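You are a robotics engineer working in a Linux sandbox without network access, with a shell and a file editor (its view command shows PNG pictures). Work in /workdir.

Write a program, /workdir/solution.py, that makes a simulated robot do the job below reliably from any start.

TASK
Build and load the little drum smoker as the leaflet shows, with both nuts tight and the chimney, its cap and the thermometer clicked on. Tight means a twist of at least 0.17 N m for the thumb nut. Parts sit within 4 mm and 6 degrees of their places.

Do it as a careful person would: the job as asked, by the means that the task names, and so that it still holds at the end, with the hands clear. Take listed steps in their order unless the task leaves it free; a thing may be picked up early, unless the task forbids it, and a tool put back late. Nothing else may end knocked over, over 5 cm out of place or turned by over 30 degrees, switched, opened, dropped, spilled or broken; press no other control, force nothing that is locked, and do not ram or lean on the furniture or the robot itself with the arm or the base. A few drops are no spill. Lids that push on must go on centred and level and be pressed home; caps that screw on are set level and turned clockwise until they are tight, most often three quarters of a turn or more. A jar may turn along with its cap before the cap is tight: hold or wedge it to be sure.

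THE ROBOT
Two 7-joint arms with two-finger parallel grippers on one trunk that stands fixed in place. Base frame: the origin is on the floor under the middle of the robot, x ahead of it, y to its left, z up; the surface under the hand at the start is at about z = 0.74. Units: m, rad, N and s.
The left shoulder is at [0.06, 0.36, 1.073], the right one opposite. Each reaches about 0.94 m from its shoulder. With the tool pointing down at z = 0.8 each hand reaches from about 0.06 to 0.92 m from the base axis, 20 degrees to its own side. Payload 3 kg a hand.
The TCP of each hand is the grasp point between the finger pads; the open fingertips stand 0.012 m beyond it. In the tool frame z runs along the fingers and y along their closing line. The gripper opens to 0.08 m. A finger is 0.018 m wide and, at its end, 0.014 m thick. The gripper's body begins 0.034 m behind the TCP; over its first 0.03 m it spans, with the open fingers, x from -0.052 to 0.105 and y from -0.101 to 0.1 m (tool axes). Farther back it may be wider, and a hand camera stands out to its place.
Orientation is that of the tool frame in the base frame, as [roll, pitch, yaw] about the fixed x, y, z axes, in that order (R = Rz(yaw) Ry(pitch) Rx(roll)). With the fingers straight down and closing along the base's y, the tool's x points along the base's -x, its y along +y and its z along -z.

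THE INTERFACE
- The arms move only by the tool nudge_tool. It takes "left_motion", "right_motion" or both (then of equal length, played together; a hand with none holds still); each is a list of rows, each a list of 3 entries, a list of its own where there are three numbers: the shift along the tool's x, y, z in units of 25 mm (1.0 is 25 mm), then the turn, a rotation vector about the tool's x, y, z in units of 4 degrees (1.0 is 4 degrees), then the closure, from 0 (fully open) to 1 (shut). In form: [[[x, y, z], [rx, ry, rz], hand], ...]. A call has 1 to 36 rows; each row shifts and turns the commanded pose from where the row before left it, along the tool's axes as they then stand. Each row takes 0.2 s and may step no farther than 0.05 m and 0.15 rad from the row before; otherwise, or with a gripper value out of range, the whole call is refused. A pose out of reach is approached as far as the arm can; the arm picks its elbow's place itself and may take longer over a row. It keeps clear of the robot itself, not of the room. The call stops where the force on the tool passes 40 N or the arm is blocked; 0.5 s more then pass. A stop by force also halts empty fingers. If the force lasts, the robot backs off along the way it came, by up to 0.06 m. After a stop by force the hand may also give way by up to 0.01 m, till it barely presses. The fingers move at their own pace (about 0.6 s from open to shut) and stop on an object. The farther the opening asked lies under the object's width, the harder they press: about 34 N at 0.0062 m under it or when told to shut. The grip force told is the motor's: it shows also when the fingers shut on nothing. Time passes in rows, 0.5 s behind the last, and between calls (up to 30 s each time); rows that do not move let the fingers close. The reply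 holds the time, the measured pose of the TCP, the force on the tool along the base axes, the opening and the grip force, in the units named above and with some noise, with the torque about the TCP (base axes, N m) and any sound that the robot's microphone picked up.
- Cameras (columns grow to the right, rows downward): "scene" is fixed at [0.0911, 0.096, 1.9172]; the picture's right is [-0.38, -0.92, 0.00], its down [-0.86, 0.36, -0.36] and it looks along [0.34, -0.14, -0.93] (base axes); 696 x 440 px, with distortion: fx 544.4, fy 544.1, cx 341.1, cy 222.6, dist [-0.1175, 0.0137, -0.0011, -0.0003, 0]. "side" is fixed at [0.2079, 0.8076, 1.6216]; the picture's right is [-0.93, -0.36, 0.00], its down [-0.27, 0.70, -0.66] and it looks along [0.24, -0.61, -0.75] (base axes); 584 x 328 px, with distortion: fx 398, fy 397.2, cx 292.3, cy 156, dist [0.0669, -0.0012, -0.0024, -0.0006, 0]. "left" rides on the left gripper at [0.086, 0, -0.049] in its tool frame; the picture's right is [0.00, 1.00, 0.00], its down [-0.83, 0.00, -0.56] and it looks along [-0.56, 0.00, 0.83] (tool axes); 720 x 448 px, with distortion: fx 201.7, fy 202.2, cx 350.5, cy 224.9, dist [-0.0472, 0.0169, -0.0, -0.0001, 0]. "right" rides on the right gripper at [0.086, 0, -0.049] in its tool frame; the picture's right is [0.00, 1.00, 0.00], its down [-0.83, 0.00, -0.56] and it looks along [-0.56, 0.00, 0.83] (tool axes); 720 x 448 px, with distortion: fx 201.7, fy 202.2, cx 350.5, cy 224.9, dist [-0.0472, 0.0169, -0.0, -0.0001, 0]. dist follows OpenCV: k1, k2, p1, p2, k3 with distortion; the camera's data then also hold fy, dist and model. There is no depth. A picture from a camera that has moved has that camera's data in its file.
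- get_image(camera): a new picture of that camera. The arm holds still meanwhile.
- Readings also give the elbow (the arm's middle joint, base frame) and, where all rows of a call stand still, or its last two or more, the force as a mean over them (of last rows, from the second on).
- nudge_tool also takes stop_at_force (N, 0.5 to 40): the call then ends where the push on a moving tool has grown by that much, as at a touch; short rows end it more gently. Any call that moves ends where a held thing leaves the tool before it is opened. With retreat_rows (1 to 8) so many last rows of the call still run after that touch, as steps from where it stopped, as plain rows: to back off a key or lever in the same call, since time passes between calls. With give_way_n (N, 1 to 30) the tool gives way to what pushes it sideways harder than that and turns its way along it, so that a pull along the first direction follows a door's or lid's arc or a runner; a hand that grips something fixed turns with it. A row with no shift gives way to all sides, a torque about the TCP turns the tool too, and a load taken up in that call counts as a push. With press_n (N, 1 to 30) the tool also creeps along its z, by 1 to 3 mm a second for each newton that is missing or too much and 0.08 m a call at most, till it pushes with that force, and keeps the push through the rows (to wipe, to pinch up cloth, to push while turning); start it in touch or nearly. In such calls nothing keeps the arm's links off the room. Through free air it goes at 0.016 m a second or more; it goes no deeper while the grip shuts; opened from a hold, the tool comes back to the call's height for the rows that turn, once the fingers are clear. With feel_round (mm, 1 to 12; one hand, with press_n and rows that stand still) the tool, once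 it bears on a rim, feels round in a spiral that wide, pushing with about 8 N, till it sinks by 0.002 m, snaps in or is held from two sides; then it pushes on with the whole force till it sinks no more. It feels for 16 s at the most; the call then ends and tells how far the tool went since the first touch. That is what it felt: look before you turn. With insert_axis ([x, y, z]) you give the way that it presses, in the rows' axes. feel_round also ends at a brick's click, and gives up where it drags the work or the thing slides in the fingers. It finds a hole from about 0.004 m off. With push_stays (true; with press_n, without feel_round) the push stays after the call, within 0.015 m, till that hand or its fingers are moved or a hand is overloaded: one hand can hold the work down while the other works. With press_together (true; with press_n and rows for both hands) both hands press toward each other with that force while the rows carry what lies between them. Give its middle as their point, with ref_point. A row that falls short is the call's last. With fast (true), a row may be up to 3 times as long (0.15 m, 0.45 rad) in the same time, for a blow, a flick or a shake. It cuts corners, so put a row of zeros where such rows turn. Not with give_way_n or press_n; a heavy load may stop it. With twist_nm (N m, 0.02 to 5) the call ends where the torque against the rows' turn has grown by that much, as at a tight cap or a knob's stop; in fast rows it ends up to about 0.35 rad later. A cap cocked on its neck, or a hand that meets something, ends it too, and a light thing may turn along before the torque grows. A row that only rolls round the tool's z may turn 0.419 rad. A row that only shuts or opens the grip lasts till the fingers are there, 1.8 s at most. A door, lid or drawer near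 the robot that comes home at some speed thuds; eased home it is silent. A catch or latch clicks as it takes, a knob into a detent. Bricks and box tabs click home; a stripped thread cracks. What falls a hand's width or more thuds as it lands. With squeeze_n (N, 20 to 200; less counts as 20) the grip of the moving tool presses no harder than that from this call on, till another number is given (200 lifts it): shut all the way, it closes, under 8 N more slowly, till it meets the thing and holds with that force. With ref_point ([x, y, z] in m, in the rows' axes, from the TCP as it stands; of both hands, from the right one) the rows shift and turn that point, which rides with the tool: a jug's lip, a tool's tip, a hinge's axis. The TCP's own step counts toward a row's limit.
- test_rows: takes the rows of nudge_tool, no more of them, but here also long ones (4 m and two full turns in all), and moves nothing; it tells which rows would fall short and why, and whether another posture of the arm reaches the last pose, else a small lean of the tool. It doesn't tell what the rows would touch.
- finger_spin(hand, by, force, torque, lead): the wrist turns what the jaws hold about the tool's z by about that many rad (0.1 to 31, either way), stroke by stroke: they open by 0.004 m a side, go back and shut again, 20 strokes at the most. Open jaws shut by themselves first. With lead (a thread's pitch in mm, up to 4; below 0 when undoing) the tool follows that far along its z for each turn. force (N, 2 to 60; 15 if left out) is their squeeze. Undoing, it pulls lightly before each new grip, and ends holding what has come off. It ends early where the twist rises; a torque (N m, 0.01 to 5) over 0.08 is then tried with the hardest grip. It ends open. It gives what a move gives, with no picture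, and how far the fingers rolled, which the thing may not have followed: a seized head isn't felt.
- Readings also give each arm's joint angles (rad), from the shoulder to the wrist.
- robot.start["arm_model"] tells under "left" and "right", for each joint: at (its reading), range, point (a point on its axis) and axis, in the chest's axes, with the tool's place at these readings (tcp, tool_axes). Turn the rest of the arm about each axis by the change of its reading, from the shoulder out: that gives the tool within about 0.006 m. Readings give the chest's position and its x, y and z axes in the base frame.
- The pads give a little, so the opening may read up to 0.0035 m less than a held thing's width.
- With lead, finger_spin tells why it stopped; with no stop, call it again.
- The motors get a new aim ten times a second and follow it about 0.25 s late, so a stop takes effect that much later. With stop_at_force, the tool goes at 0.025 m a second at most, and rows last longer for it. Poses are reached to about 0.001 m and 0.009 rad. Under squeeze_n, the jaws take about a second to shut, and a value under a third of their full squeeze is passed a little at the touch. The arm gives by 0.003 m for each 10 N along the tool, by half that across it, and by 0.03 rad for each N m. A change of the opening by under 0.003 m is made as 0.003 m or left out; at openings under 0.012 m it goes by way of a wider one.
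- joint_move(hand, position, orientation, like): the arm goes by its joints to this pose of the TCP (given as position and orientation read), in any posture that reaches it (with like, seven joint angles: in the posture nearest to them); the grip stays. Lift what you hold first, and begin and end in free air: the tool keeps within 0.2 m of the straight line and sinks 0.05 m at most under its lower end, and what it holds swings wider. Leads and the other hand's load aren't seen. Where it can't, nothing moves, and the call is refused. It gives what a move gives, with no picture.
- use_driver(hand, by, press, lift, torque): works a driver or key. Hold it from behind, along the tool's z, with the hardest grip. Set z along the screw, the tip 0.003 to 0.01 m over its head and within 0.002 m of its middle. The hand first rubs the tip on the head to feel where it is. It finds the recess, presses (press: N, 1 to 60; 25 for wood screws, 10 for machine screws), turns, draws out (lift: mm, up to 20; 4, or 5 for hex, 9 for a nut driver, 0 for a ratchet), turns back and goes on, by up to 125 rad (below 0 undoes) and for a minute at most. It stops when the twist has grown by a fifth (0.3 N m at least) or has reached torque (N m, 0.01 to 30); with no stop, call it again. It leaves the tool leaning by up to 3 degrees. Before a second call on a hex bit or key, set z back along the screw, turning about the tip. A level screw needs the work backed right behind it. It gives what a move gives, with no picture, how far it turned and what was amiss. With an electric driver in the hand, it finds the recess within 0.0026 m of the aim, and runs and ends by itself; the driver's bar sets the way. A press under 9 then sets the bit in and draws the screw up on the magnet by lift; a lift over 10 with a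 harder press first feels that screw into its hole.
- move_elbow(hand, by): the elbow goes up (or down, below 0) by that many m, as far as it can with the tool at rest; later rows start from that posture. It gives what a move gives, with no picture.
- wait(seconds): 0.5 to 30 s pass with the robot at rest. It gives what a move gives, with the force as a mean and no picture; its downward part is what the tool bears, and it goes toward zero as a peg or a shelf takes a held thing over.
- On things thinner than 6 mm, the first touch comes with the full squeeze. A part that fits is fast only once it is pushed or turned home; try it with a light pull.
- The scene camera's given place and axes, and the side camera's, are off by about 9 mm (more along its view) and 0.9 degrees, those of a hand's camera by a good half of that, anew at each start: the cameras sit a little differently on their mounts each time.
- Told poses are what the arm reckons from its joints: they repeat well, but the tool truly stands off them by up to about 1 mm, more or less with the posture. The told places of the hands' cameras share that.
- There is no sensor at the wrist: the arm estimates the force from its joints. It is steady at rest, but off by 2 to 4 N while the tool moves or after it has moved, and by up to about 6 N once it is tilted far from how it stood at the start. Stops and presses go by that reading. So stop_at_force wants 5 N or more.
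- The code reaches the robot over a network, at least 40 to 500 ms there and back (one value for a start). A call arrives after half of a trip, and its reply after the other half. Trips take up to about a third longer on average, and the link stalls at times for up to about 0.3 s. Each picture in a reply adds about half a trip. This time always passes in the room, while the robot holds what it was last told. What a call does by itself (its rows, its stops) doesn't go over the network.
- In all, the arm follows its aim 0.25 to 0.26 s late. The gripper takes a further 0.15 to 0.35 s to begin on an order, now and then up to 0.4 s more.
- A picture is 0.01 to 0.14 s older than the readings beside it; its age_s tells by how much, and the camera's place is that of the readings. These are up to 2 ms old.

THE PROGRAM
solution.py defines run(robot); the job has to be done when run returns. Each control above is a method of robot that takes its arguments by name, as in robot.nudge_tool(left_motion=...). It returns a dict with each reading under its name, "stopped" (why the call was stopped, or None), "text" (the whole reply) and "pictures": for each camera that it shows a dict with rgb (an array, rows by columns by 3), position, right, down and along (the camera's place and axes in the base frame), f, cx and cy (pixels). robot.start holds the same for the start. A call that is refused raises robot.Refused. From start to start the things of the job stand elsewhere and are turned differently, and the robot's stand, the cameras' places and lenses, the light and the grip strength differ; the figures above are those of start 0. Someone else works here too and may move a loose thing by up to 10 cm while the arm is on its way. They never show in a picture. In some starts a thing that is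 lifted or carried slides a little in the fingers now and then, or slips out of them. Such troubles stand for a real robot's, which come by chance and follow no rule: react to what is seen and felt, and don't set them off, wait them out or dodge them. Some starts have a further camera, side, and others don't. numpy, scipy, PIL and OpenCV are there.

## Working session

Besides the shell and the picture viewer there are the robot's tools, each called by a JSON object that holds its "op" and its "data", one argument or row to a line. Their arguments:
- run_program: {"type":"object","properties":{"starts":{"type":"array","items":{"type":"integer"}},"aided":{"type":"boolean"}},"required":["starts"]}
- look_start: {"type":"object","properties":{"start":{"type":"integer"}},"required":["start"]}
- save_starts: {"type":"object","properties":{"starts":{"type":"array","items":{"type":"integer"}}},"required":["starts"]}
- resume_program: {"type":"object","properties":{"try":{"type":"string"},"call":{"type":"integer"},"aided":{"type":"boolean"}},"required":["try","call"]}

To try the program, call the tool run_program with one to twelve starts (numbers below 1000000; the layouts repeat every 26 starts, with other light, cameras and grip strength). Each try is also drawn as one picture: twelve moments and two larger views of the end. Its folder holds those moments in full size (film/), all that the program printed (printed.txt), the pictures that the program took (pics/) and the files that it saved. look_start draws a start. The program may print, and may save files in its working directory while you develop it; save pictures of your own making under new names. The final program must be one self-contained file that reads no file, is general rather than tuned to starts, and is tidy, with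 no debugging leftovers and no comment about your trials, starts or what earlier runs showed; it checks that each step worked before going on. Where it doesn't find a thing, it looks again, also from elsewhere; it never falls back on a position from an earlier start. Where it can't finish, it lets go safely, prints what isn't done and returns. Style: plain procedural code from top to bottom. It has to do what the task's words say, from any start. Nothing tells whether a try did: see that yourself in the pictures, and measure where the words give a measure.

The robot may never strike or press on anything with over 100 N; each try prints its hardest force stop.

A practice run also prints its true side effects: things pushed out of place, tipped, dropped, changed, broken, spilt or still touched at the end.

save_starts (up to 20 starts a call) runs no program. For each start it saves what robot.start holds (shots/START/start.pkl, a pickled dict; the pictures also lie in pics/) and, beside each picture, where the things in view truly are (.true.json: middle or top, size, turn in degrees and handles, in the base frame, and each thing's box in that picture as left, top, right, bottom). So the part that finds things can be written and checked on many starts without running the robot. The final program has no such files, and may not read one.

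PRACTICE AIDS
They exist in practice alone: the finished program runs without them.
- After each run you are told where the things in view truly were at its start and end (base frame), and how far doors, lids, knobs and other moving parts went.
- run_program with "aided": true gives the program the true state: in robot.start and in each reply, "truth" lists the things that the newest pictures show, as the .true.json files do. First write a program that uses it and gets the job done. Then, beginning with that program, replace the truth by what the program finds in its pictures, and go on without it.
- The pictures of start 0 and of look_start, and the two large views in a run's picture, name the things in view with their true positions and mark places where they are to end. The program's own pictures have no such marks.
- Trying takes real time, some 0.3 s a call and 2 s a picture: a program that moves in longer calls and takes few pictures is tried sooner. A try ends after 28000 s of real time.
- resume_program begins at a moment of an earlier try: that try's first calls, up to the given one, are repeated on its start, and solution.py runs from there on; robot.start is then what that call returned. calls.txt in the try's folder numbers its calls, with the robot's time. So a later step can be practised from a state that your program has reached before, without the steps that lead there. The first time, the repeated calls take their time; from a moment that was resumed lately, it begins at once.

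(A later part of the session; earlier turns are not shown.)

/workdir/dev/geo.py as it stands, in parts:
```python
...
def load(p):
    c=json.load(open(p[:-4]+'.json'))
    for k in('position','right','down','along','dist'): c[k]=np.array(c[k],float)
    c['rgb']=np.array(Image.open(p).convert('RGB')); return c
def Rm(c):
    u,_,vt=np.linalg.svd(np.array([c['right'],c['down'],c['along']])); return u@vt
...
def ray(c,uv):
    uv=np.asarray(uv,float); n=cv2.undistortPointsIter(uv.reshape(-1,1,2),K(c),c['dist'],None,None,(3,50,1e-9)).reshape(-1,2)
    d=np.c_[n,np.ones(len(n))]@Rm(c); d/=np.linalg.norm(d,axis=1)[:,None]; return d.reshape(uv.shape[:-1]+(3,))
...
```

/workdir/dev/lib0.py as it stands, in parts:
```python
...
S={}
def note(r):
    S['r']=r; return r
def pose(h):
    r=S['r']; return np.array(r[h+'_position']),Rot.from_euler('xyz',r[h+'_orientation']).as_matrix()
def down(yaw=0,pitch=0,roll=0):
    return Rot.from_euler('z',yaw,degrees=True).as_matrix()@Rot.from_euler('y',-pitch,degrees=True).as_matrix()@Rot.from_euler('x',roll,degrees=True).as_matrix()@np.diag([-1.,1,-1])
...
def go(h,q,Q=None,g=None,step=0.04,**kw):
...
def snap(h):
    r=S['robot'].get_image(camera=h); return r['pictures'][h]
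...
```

View /workdir/v/a.png

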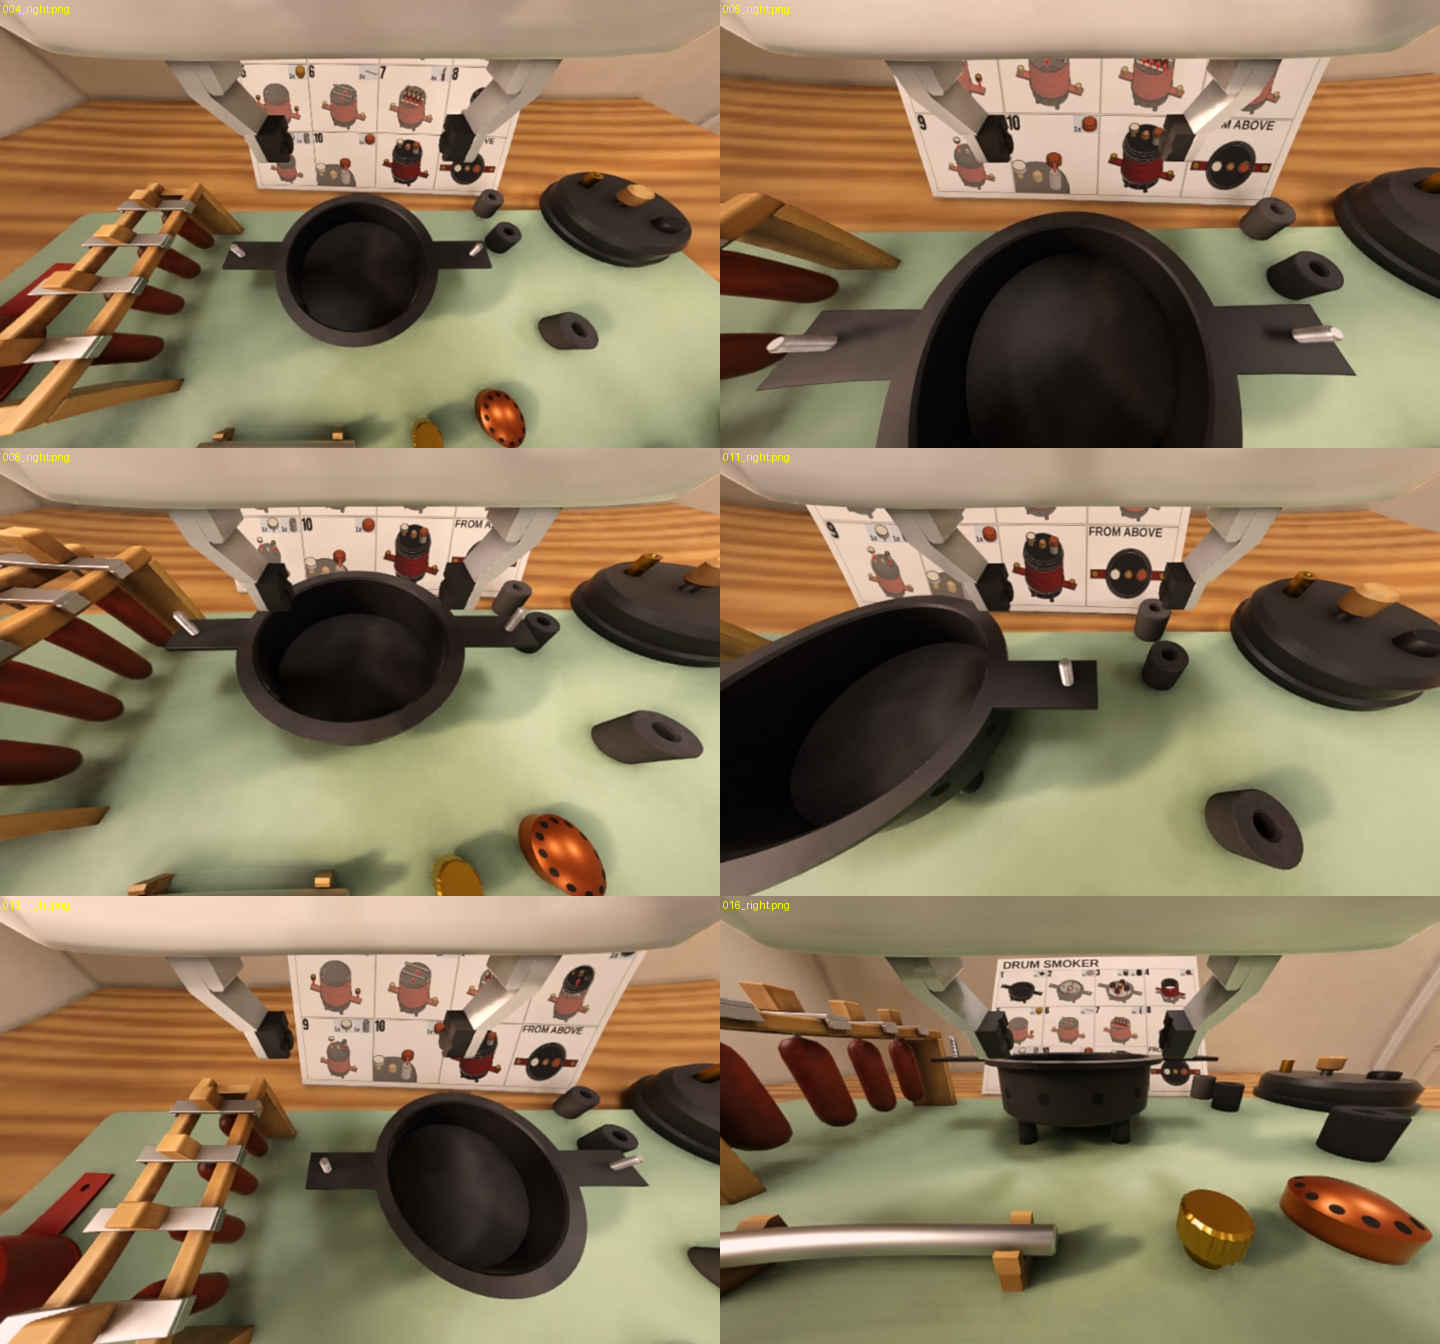

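View /workdir/v/b.png

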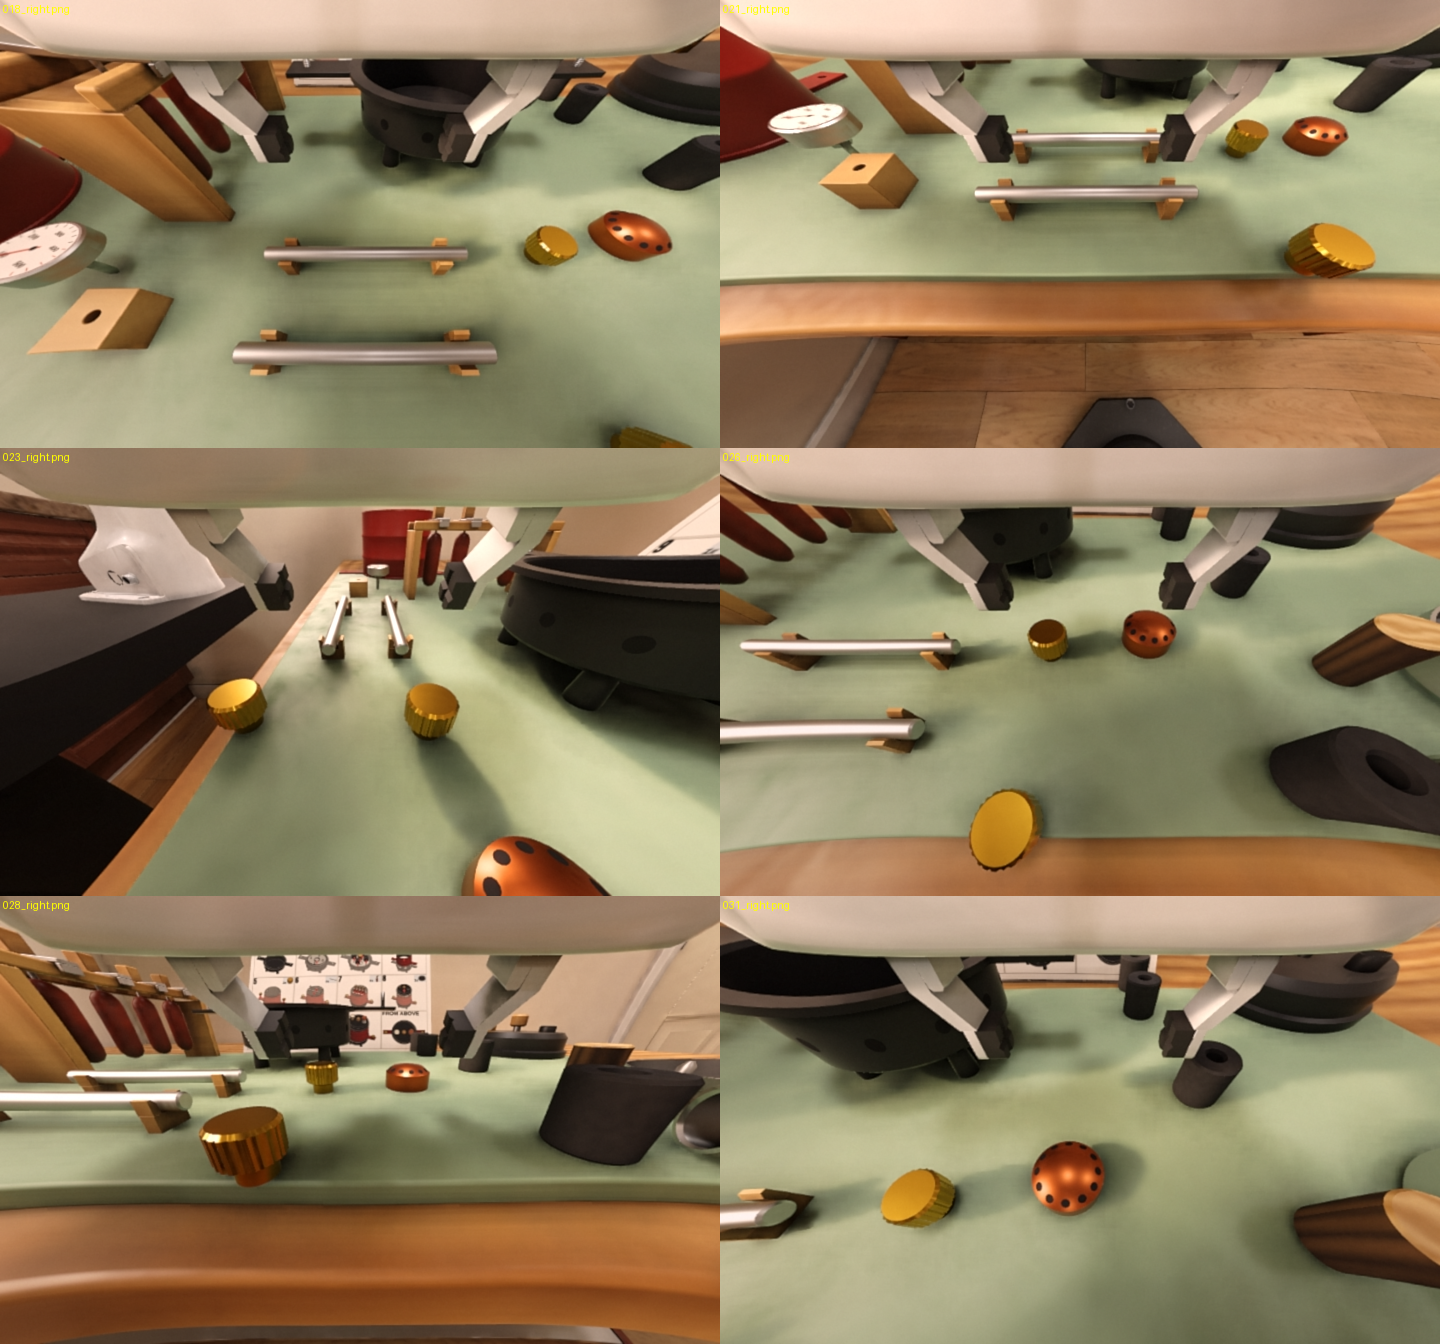

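View /workdir/v/c.png

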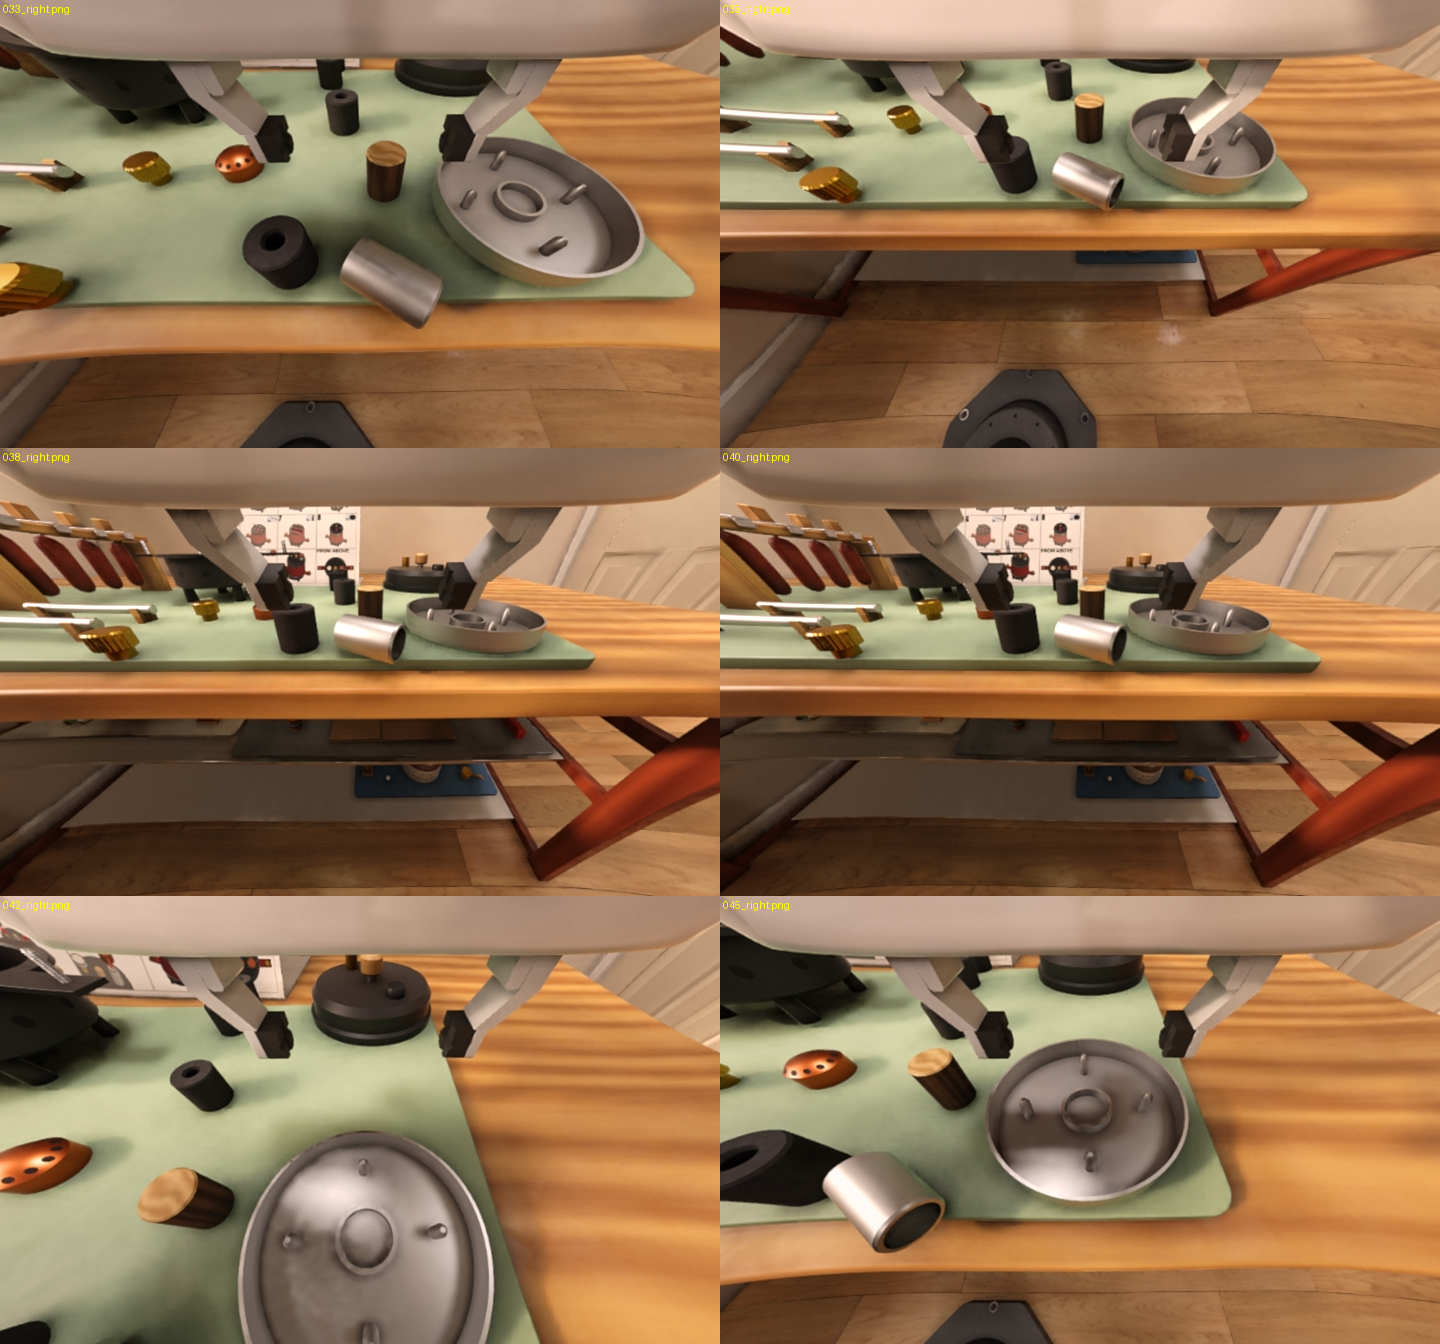

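View /workdir/v/d.png

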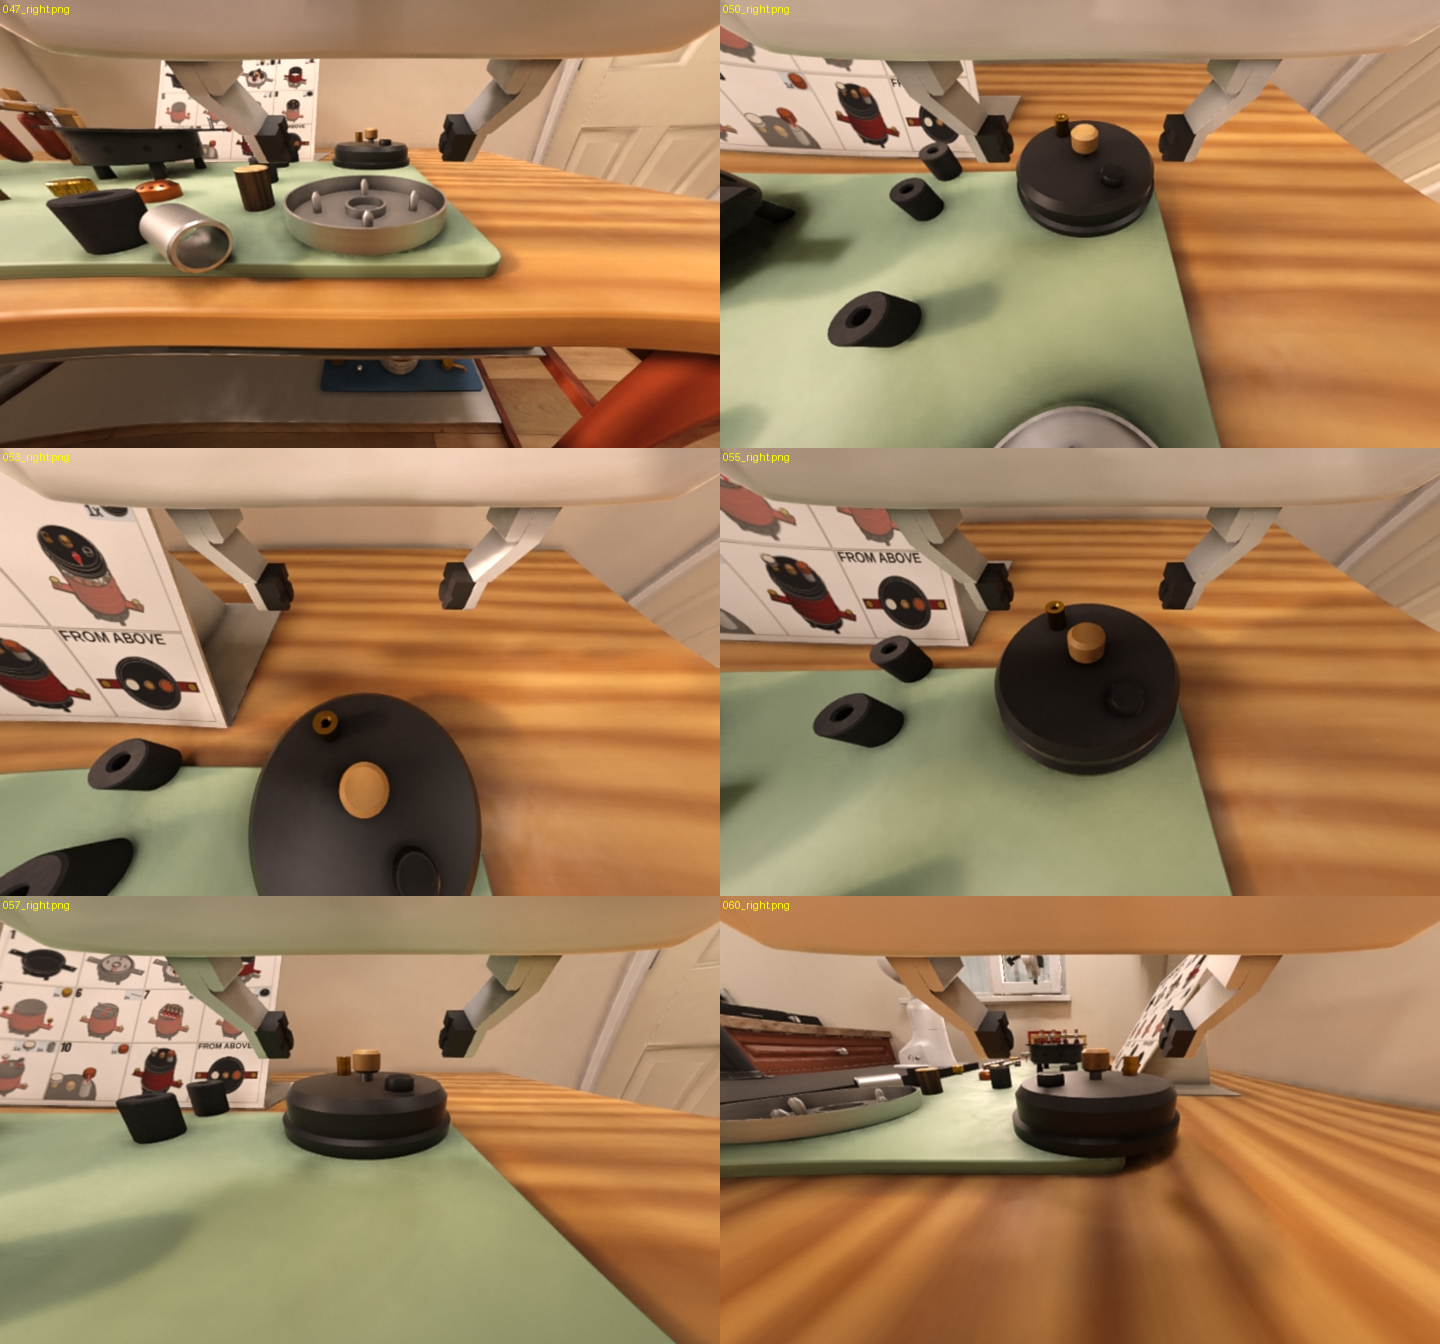

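View /workdir/v/e.png

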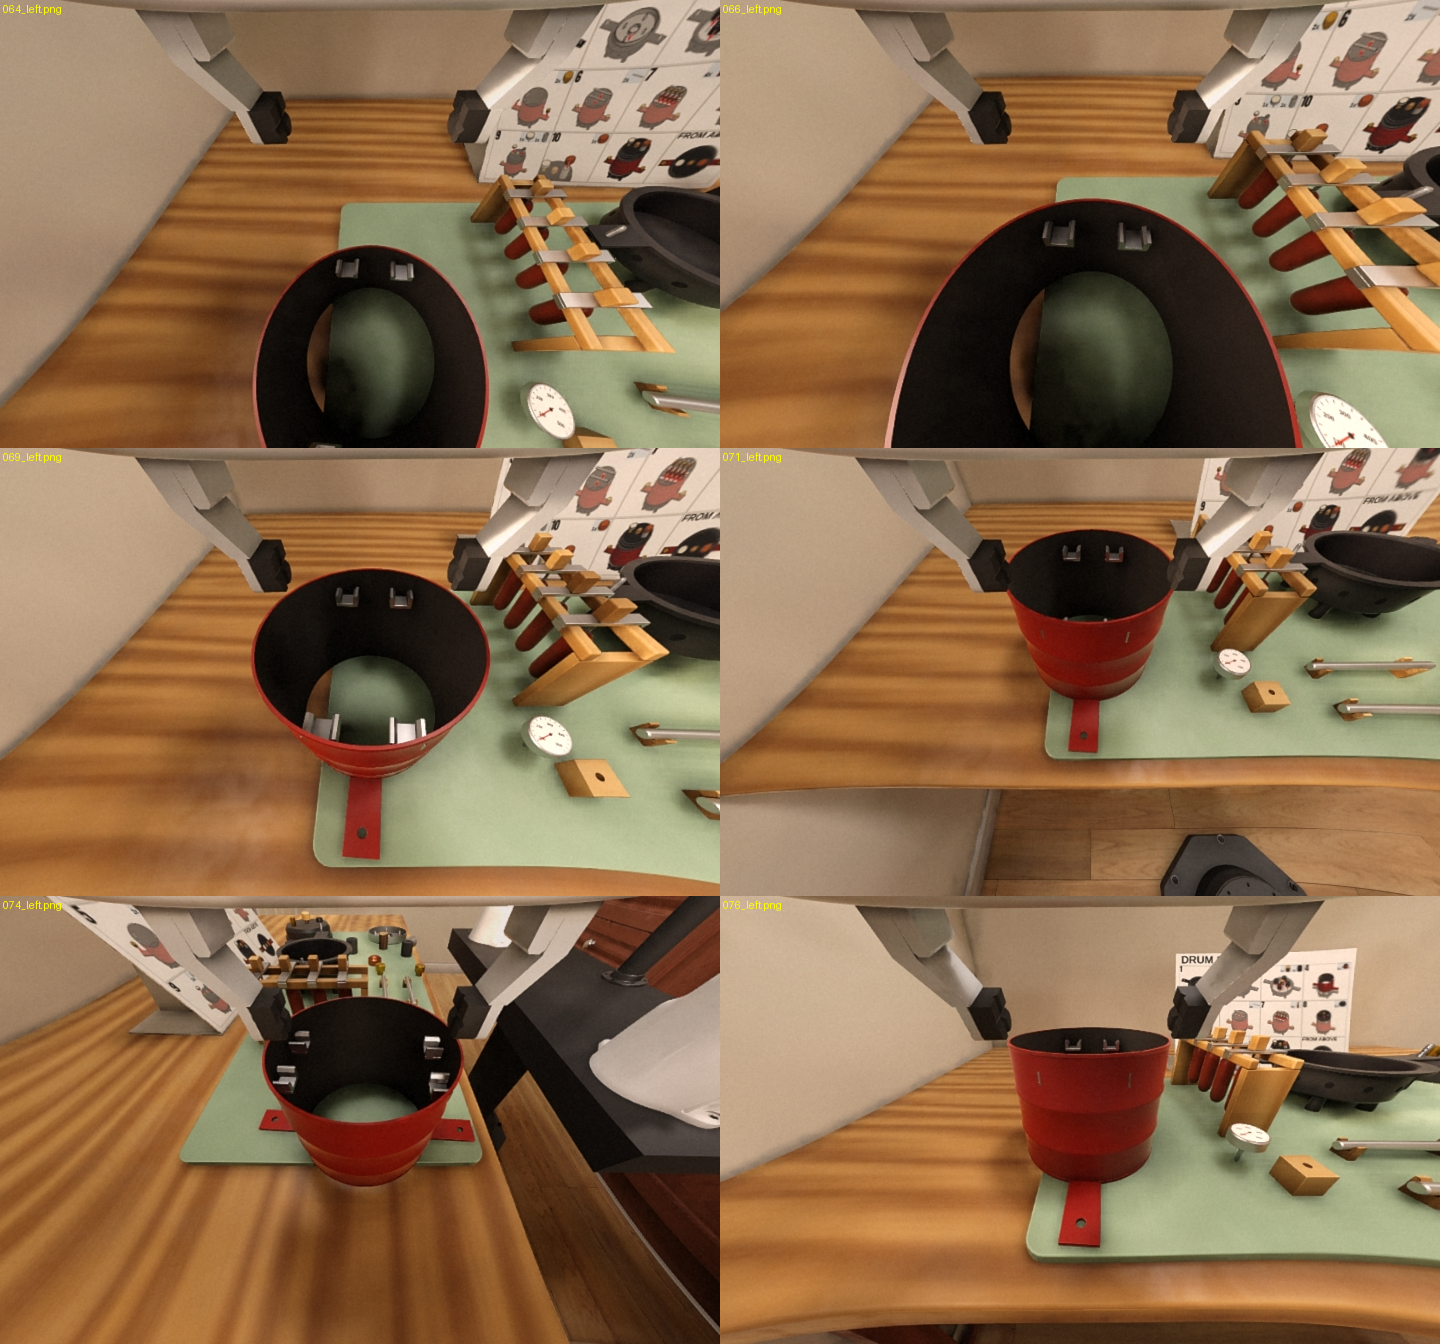

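View /workdir/v/f.png

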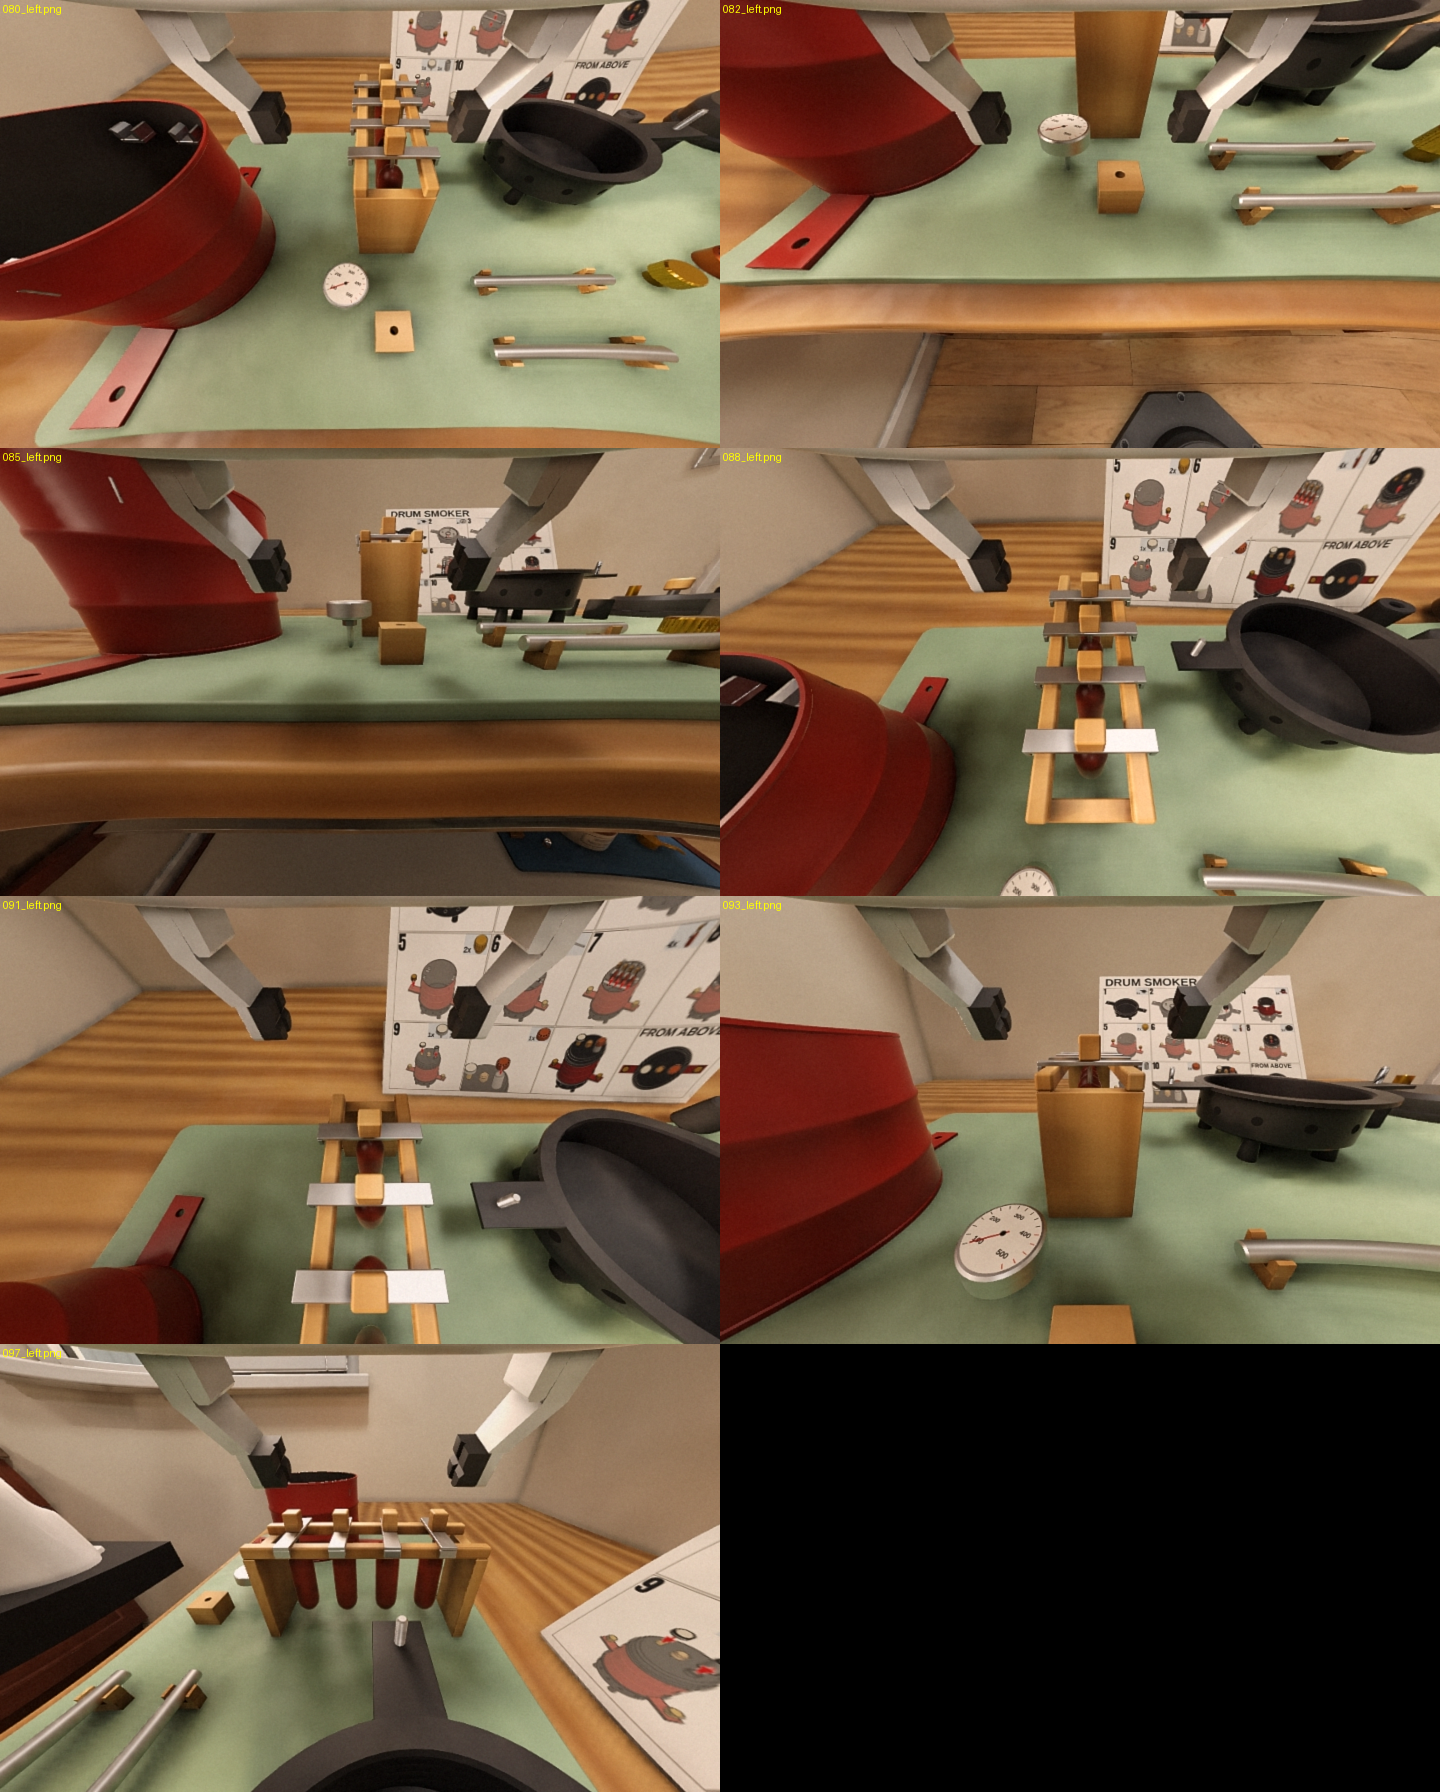

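```bash
cd /workdir/dev; cat > ba.py <<'EOF'
from geo import *
import glob,sys,itertools
from scipy.spatial.transform import Rotation as Rot
from scipy.optimize import least_squares
np.set_printoptions(precision=3,suppress=True,linewidth=160)
def corr(c,m):
    R=Rm(c); R2=Rot.from_rotvec(m[3:]).as_matrix().T@R
    return dict(c,position=c['position']+R.T@m[:3],right=R2[0],down=R2[1],along=R2[2])
def calibrate(C,verbose=True):
    sift=cv2.SIFT_create(contrastThreshold=0.02,enable_precise_upscale=True); F=[]
    for c in C:
        g=cv2.cvtColor(c['rgb'],cv2.COLOR_RGB2GRAY); mask=np.full(g.shape,255,np.uint8); mask[385:]=0; mask[280:,140:290]=0; mask[280:,420:600]=0
        k,d=sift.detectAndCompute(g,mask); uv=np.array([p.pt for p in k]); F.append((ray(c,uv)@Rm(c).T,d))
    A=[];B=[];I=[];J=[]
    for i,j in itertools.combinations(range(len(C)),2):
        if np.linalg.norm(C[i]['position']-C[j]['position'])<0.02: continue
        for a,b in cv2.BFMatcher().knnMatch(F[i][1],F[j][1],k=2):
            if a.distance<0.7*b.distance: A.append(F[i][0][a.queryIdx]);B.append(F[j][0][a.trainIdx]);I.append(i);J.append(j)
    A,B,I,J=map(np.array,(A,B,I,J)); Rs=np.array([Rm(c) for c in C]); Ps=np.array([c['position'] for c in C])
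    def res(x,keep,sig):
        m=x[:6]; e=x[6:].reshape(-1,6)
        RR=np.einsum('nji,njk->nik',Rot.from_rotvec(m[3:]+e[:,3:]).as_matrix(),Rs); PP=Ps+np.einsum('nji,nj->ni',Rs,m[:3]+e[:,:3])
        a=np.einsum('nji,nj->ni',RR[I[keep]],A[keep]); b=np.einsum('nji,nj->ni',RR[J[keep]],B[keep]); t=PP[J[keep]]-PP[I[keep]]
        n1=np.cross(t,a);n2=np.cross(t,b)
        r=(n1*b).sum(1)/np.sqrt((n1**2).sum(1)+(n2**2).sum(1))*200/sig
        return np.r_[np.sign(r)*np.sqrt(np.log1p(r*r)),(e/[3e-4,3e-4,3e-4,8e-4,8e-4,8e-4]).ravel()*.7,m/[.006,.006,.006,.01,.01,.01]*.7]
    x=np.zeros(6+6*len(C)); keep=np.ones(len(A),bool)
    for sig in(4,1.5,0.5,0.3):
        s=least_squares(res,x,args=(keep,sig),x_scale=1e-3,max_nfev=12); x=s.x
        r=np.sqrt(np.expm1(s.fun[:keep.sum()]**2))*sig
    cov=np.linalg.inv(s.jac.T@s.jac)
    if verbose: print(len(A),'matches; med',np.median(r),'inl',(r<.6).mean(),'\nmount mm',x[:3]*1000,'deg',np.degrees(x[3:6]),'sd',np.sqrt(np.diag(cov))[:6]*1000,'\nper-view rms',x[6:].reshape(-1,6).std(0)*1000)
    return x[:6],x[6:].reshape(-1,6)
if __name__=='__main__':
    out={}
    for h in('right','left'):
        fs=sorted(glob.glob(f'../runs/005_start0/pics/*_{h}.png'))
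        if h=='left': fs+=sorted(glob.glob(f'../runs/004_start0/pics/*_{h}.png'))[2::2]
        m,e=calibrate([load(f) for f in fs]); out[h]=m
    pickle.dump(out,open('m0.pkl','wb'))
EOF
time python3 ba.py
```

```text
4230 matches; med 21.826876146851426 inl 0.23829787234042554 
mount mm [ 3.572 -2.379 -9.31 ] deg [-0.352  0.031  0.334] sd [0.331 0.607 0.496 1.153 0.773 0.688] 
per-view rms [0.196 0.237 0.233 0.685 0.376 0.551]
7196 matches; med 3.024480843838708 inl 0.4385769872151195 
mount mm [ 1.543 -5.272 -0.07 ] deg [0.254 0.24  0.235] sd [0.509 0.527 0.489 0.963 0.728 0.699] 
per-view rms [0.155 0.189 0.161 0.599 0.419 0.356]
real	0m39.419s
user	1m3.113s
sys	0m0.771s
```

```bash
cd /workdir/dev; cat > t0.py <<'EOF'
from ba import *
M=pickle.load(open('m0.pkl','rb'))
def V(n):
    f=glob.glob(f'../runs/005_start0/pics/{n:03d}_*.png')[0]; return corr(load(f),M['left' if 'left' in f else 'right'])
def T(name,*obs):
    P,r=tri([(V(n),np.array([719-x%720,447-y%448])) for n,x,y in obs]); print(name,(P*1000).round(1),np.abs(r).max())
if __name__=='__main__':
  T('studL top',(4,232,246),(6,775,344),(8,177,615),(13,324,1161))
  T('studR top',(4,480,245),(6,1337,334),(8,520,612),(11,1064,662))
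  T('earL far',(4,229,241),(6,824,310),(13,311,1153));T('earL near',(4,223,268),(6,757,390),(13,305,1190))
  T('earR far',(4,485,240),(6,1312,304),(11,1097,660));T('earR near',(4,492,267),(6,1357,375),(11,1098,710))
  T('peg far',(42,364,1162),(45,1084,1056),(47,364,180),(33,502,154))
  T('peg R',(42,443,1229),(45,1149,1095),(47,415,192))
  T('peg L',(42,287,1241),(45,1022,1100),(47,315,192))
  T('socket',(53,325,722),(55,1054,606),(50,1061,116))
  T('knob',(53,364,790),(55,1086,634),(50,1085,132))
  T('boss',(53,417,878),(55,1125,695),(50,1112,173))
  T('dial',(80,346,283),(93,1003,1233),(64,551,409),(82,1063,127))
  T('block hole',(80,394,330),(82,1120,174),(69,600,776))
  T('drum hole near',(69,362,833),(71,1083,735),(76,1081,1223),(80,117,394),(82,800,245))
  T('drum hole far',(88,929,688),(91,180,1213),(74,275,1119))
  T('saddle far L',(64,347,272),(66,1059,238),(69,347,601),(71,1072,557))
  T('saddle far R',(64,401,275),(66,1133,241),(69,401,603),(71,1114,558))
  T('cap top',(31,1069,1172),(26,1149,623),(28,407,1064))
  T('chim end',(47,200,245),(45,913,1226),(35,1114,192))
  T('nut top',(31,917,1198),(26,1047,630),(23,432,697))
  T('hang knob',(91,369,1184),(88,1090,608),(97,390,1513))
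  T('hang knob',(91,369,1292),(88,1089,657),(97,342,1513))
EOF
python3 t0.py
```

```text
studL top [613.2 176.  839. ] 1.8
studR top [613.6 -55.6 838.1] 3.4
earL far [628.2 192.6 821.5] 4.6
earL near [598.5 191.3 820.7] 1.4
earR far [628.2 -72.3 822. ] 1.4
earR near [598.8 -71.9 820.2] 2.3
peg far [ 478.  -300.3  770.2] 1.0
peg R [ 438.2 -344.9  769.7] 0.5
peg L [ 432.9 -259.9  771.7] 0.5
socket [ 741.5 -282.1  811.7] 0.5
knob [ 703.7 -307.8  816.5] 0.6
boss [ 666.8 -332.9  798. ] 1.3
dial [458.5 298.6 789.2] 0.9
block hole [426.8 261.4 775.2] 0.4
drum hole near [388.1 465.  754.9] 1.8
drum hole far [619.7 449.1 755.9] 0.3
saddle far L [564.1 478.2 848.3] 0.8
saddle far R [561.4 429.3 847.9] 1.3
cap top [481.1 -69.4 769.2] 3.2
chim end [ 358.9 -216.4  766.1] 1.5
nut top [468.6  -1.8 771.2] 4.5
hang knob [616.6 261.5 867.8] 2.5
hang knob [576.7 261.8 867.2] 2.1
```

```bash
cd /workdir; cat dev/lib0.py > solution.py; cat >> solution.py <<'EOF'
import pickle
LOG=[]
def at(h,p,yaw=0,pitch=0,roll=0,g=None):
    r=go(h,p,down(yaw,pitch,roll),g)
    if np.linalg.norm(pose(h)[0]-p)>0.004: print(r['text'].split('clock')[0], r['text'].split('chest axes')[1])
    r=S['robot'].wait(seconds=0.5); note(r)
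    LOG.append((h,{k:v for k,v in r.items() if k!='text'},snap(h)))
def run(robot):
    S['robot']=robot; note(robot.start)
    for h,o,s in(('right','left',-1),('left','right',1)):
        go(o,[0.45,-s*0.55,1.1],down())
        go(h,[0.6,0.05*s,1.05],down())
        for p,y,pt,rl in(([0.68,0.05,0.98],0,0,0),([0.68,0.05,0.98],40,0,0),([0.68,0.05,0.98],75,0,0),([0.68,0.05,0.98],-40,0,0),([0.68,0.05,0.98],-75,0,0),([0.68,0.05,0.98],0,25,0),([0.68,0.05,0.98],0,-20,0),([0.68,0.05,0.98],0,0,25),([0.68,0.05,0.98],0,0,-25),
                    ([0.68,0.15,0.98],0,0,0),([0.68,-0.05,0.98],0,0,0),([0.58,0.05,0.98],0,0,0),([0.68,0.05,1.06],0,0,0),([0.72,0.05,0.92],0,0,0)):
            at(h,np.array(p),y,pt,rl)
        for g in(0,0.4,0.7,1,0): at(h,np.array([0.46,0.0,0.93]),0,-25,0,g)
        go(h,[0.5,s*0.3,1.05],down())
    pickle.dump(LOG,open('log.pkl','wb'))
    if abs(robot.start['left_position'][0]-0.6388)<1e-3:
        go('right',[0.55,-0.13,1.05],down(90,55))
        at('left',np.array([0.55,-0.01,1.10]),-90,20)
        at('left',np.array([0.52,-0.01,1.10]),-70,20)
        go('left',[0.5,0.3,1.05],down())
        for d in([0.0003,0,0],[0.0003,0,0],[0.0003,0,0],[0,0,0],[0,0,0],[0.001,0,0],[0,0.001,0],[0,0,0.001],[-0.001,0,0],[0,0,0],[0,0,0]):
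            r=note(robot.nudge_tool(left_motion=[[(np.array(d)/0.025).tolist(),[0,0,0],0]])); print(d,r['left_position'],r['left_orientation'],r['clock'])
EOF
```

```text
(no output)
```

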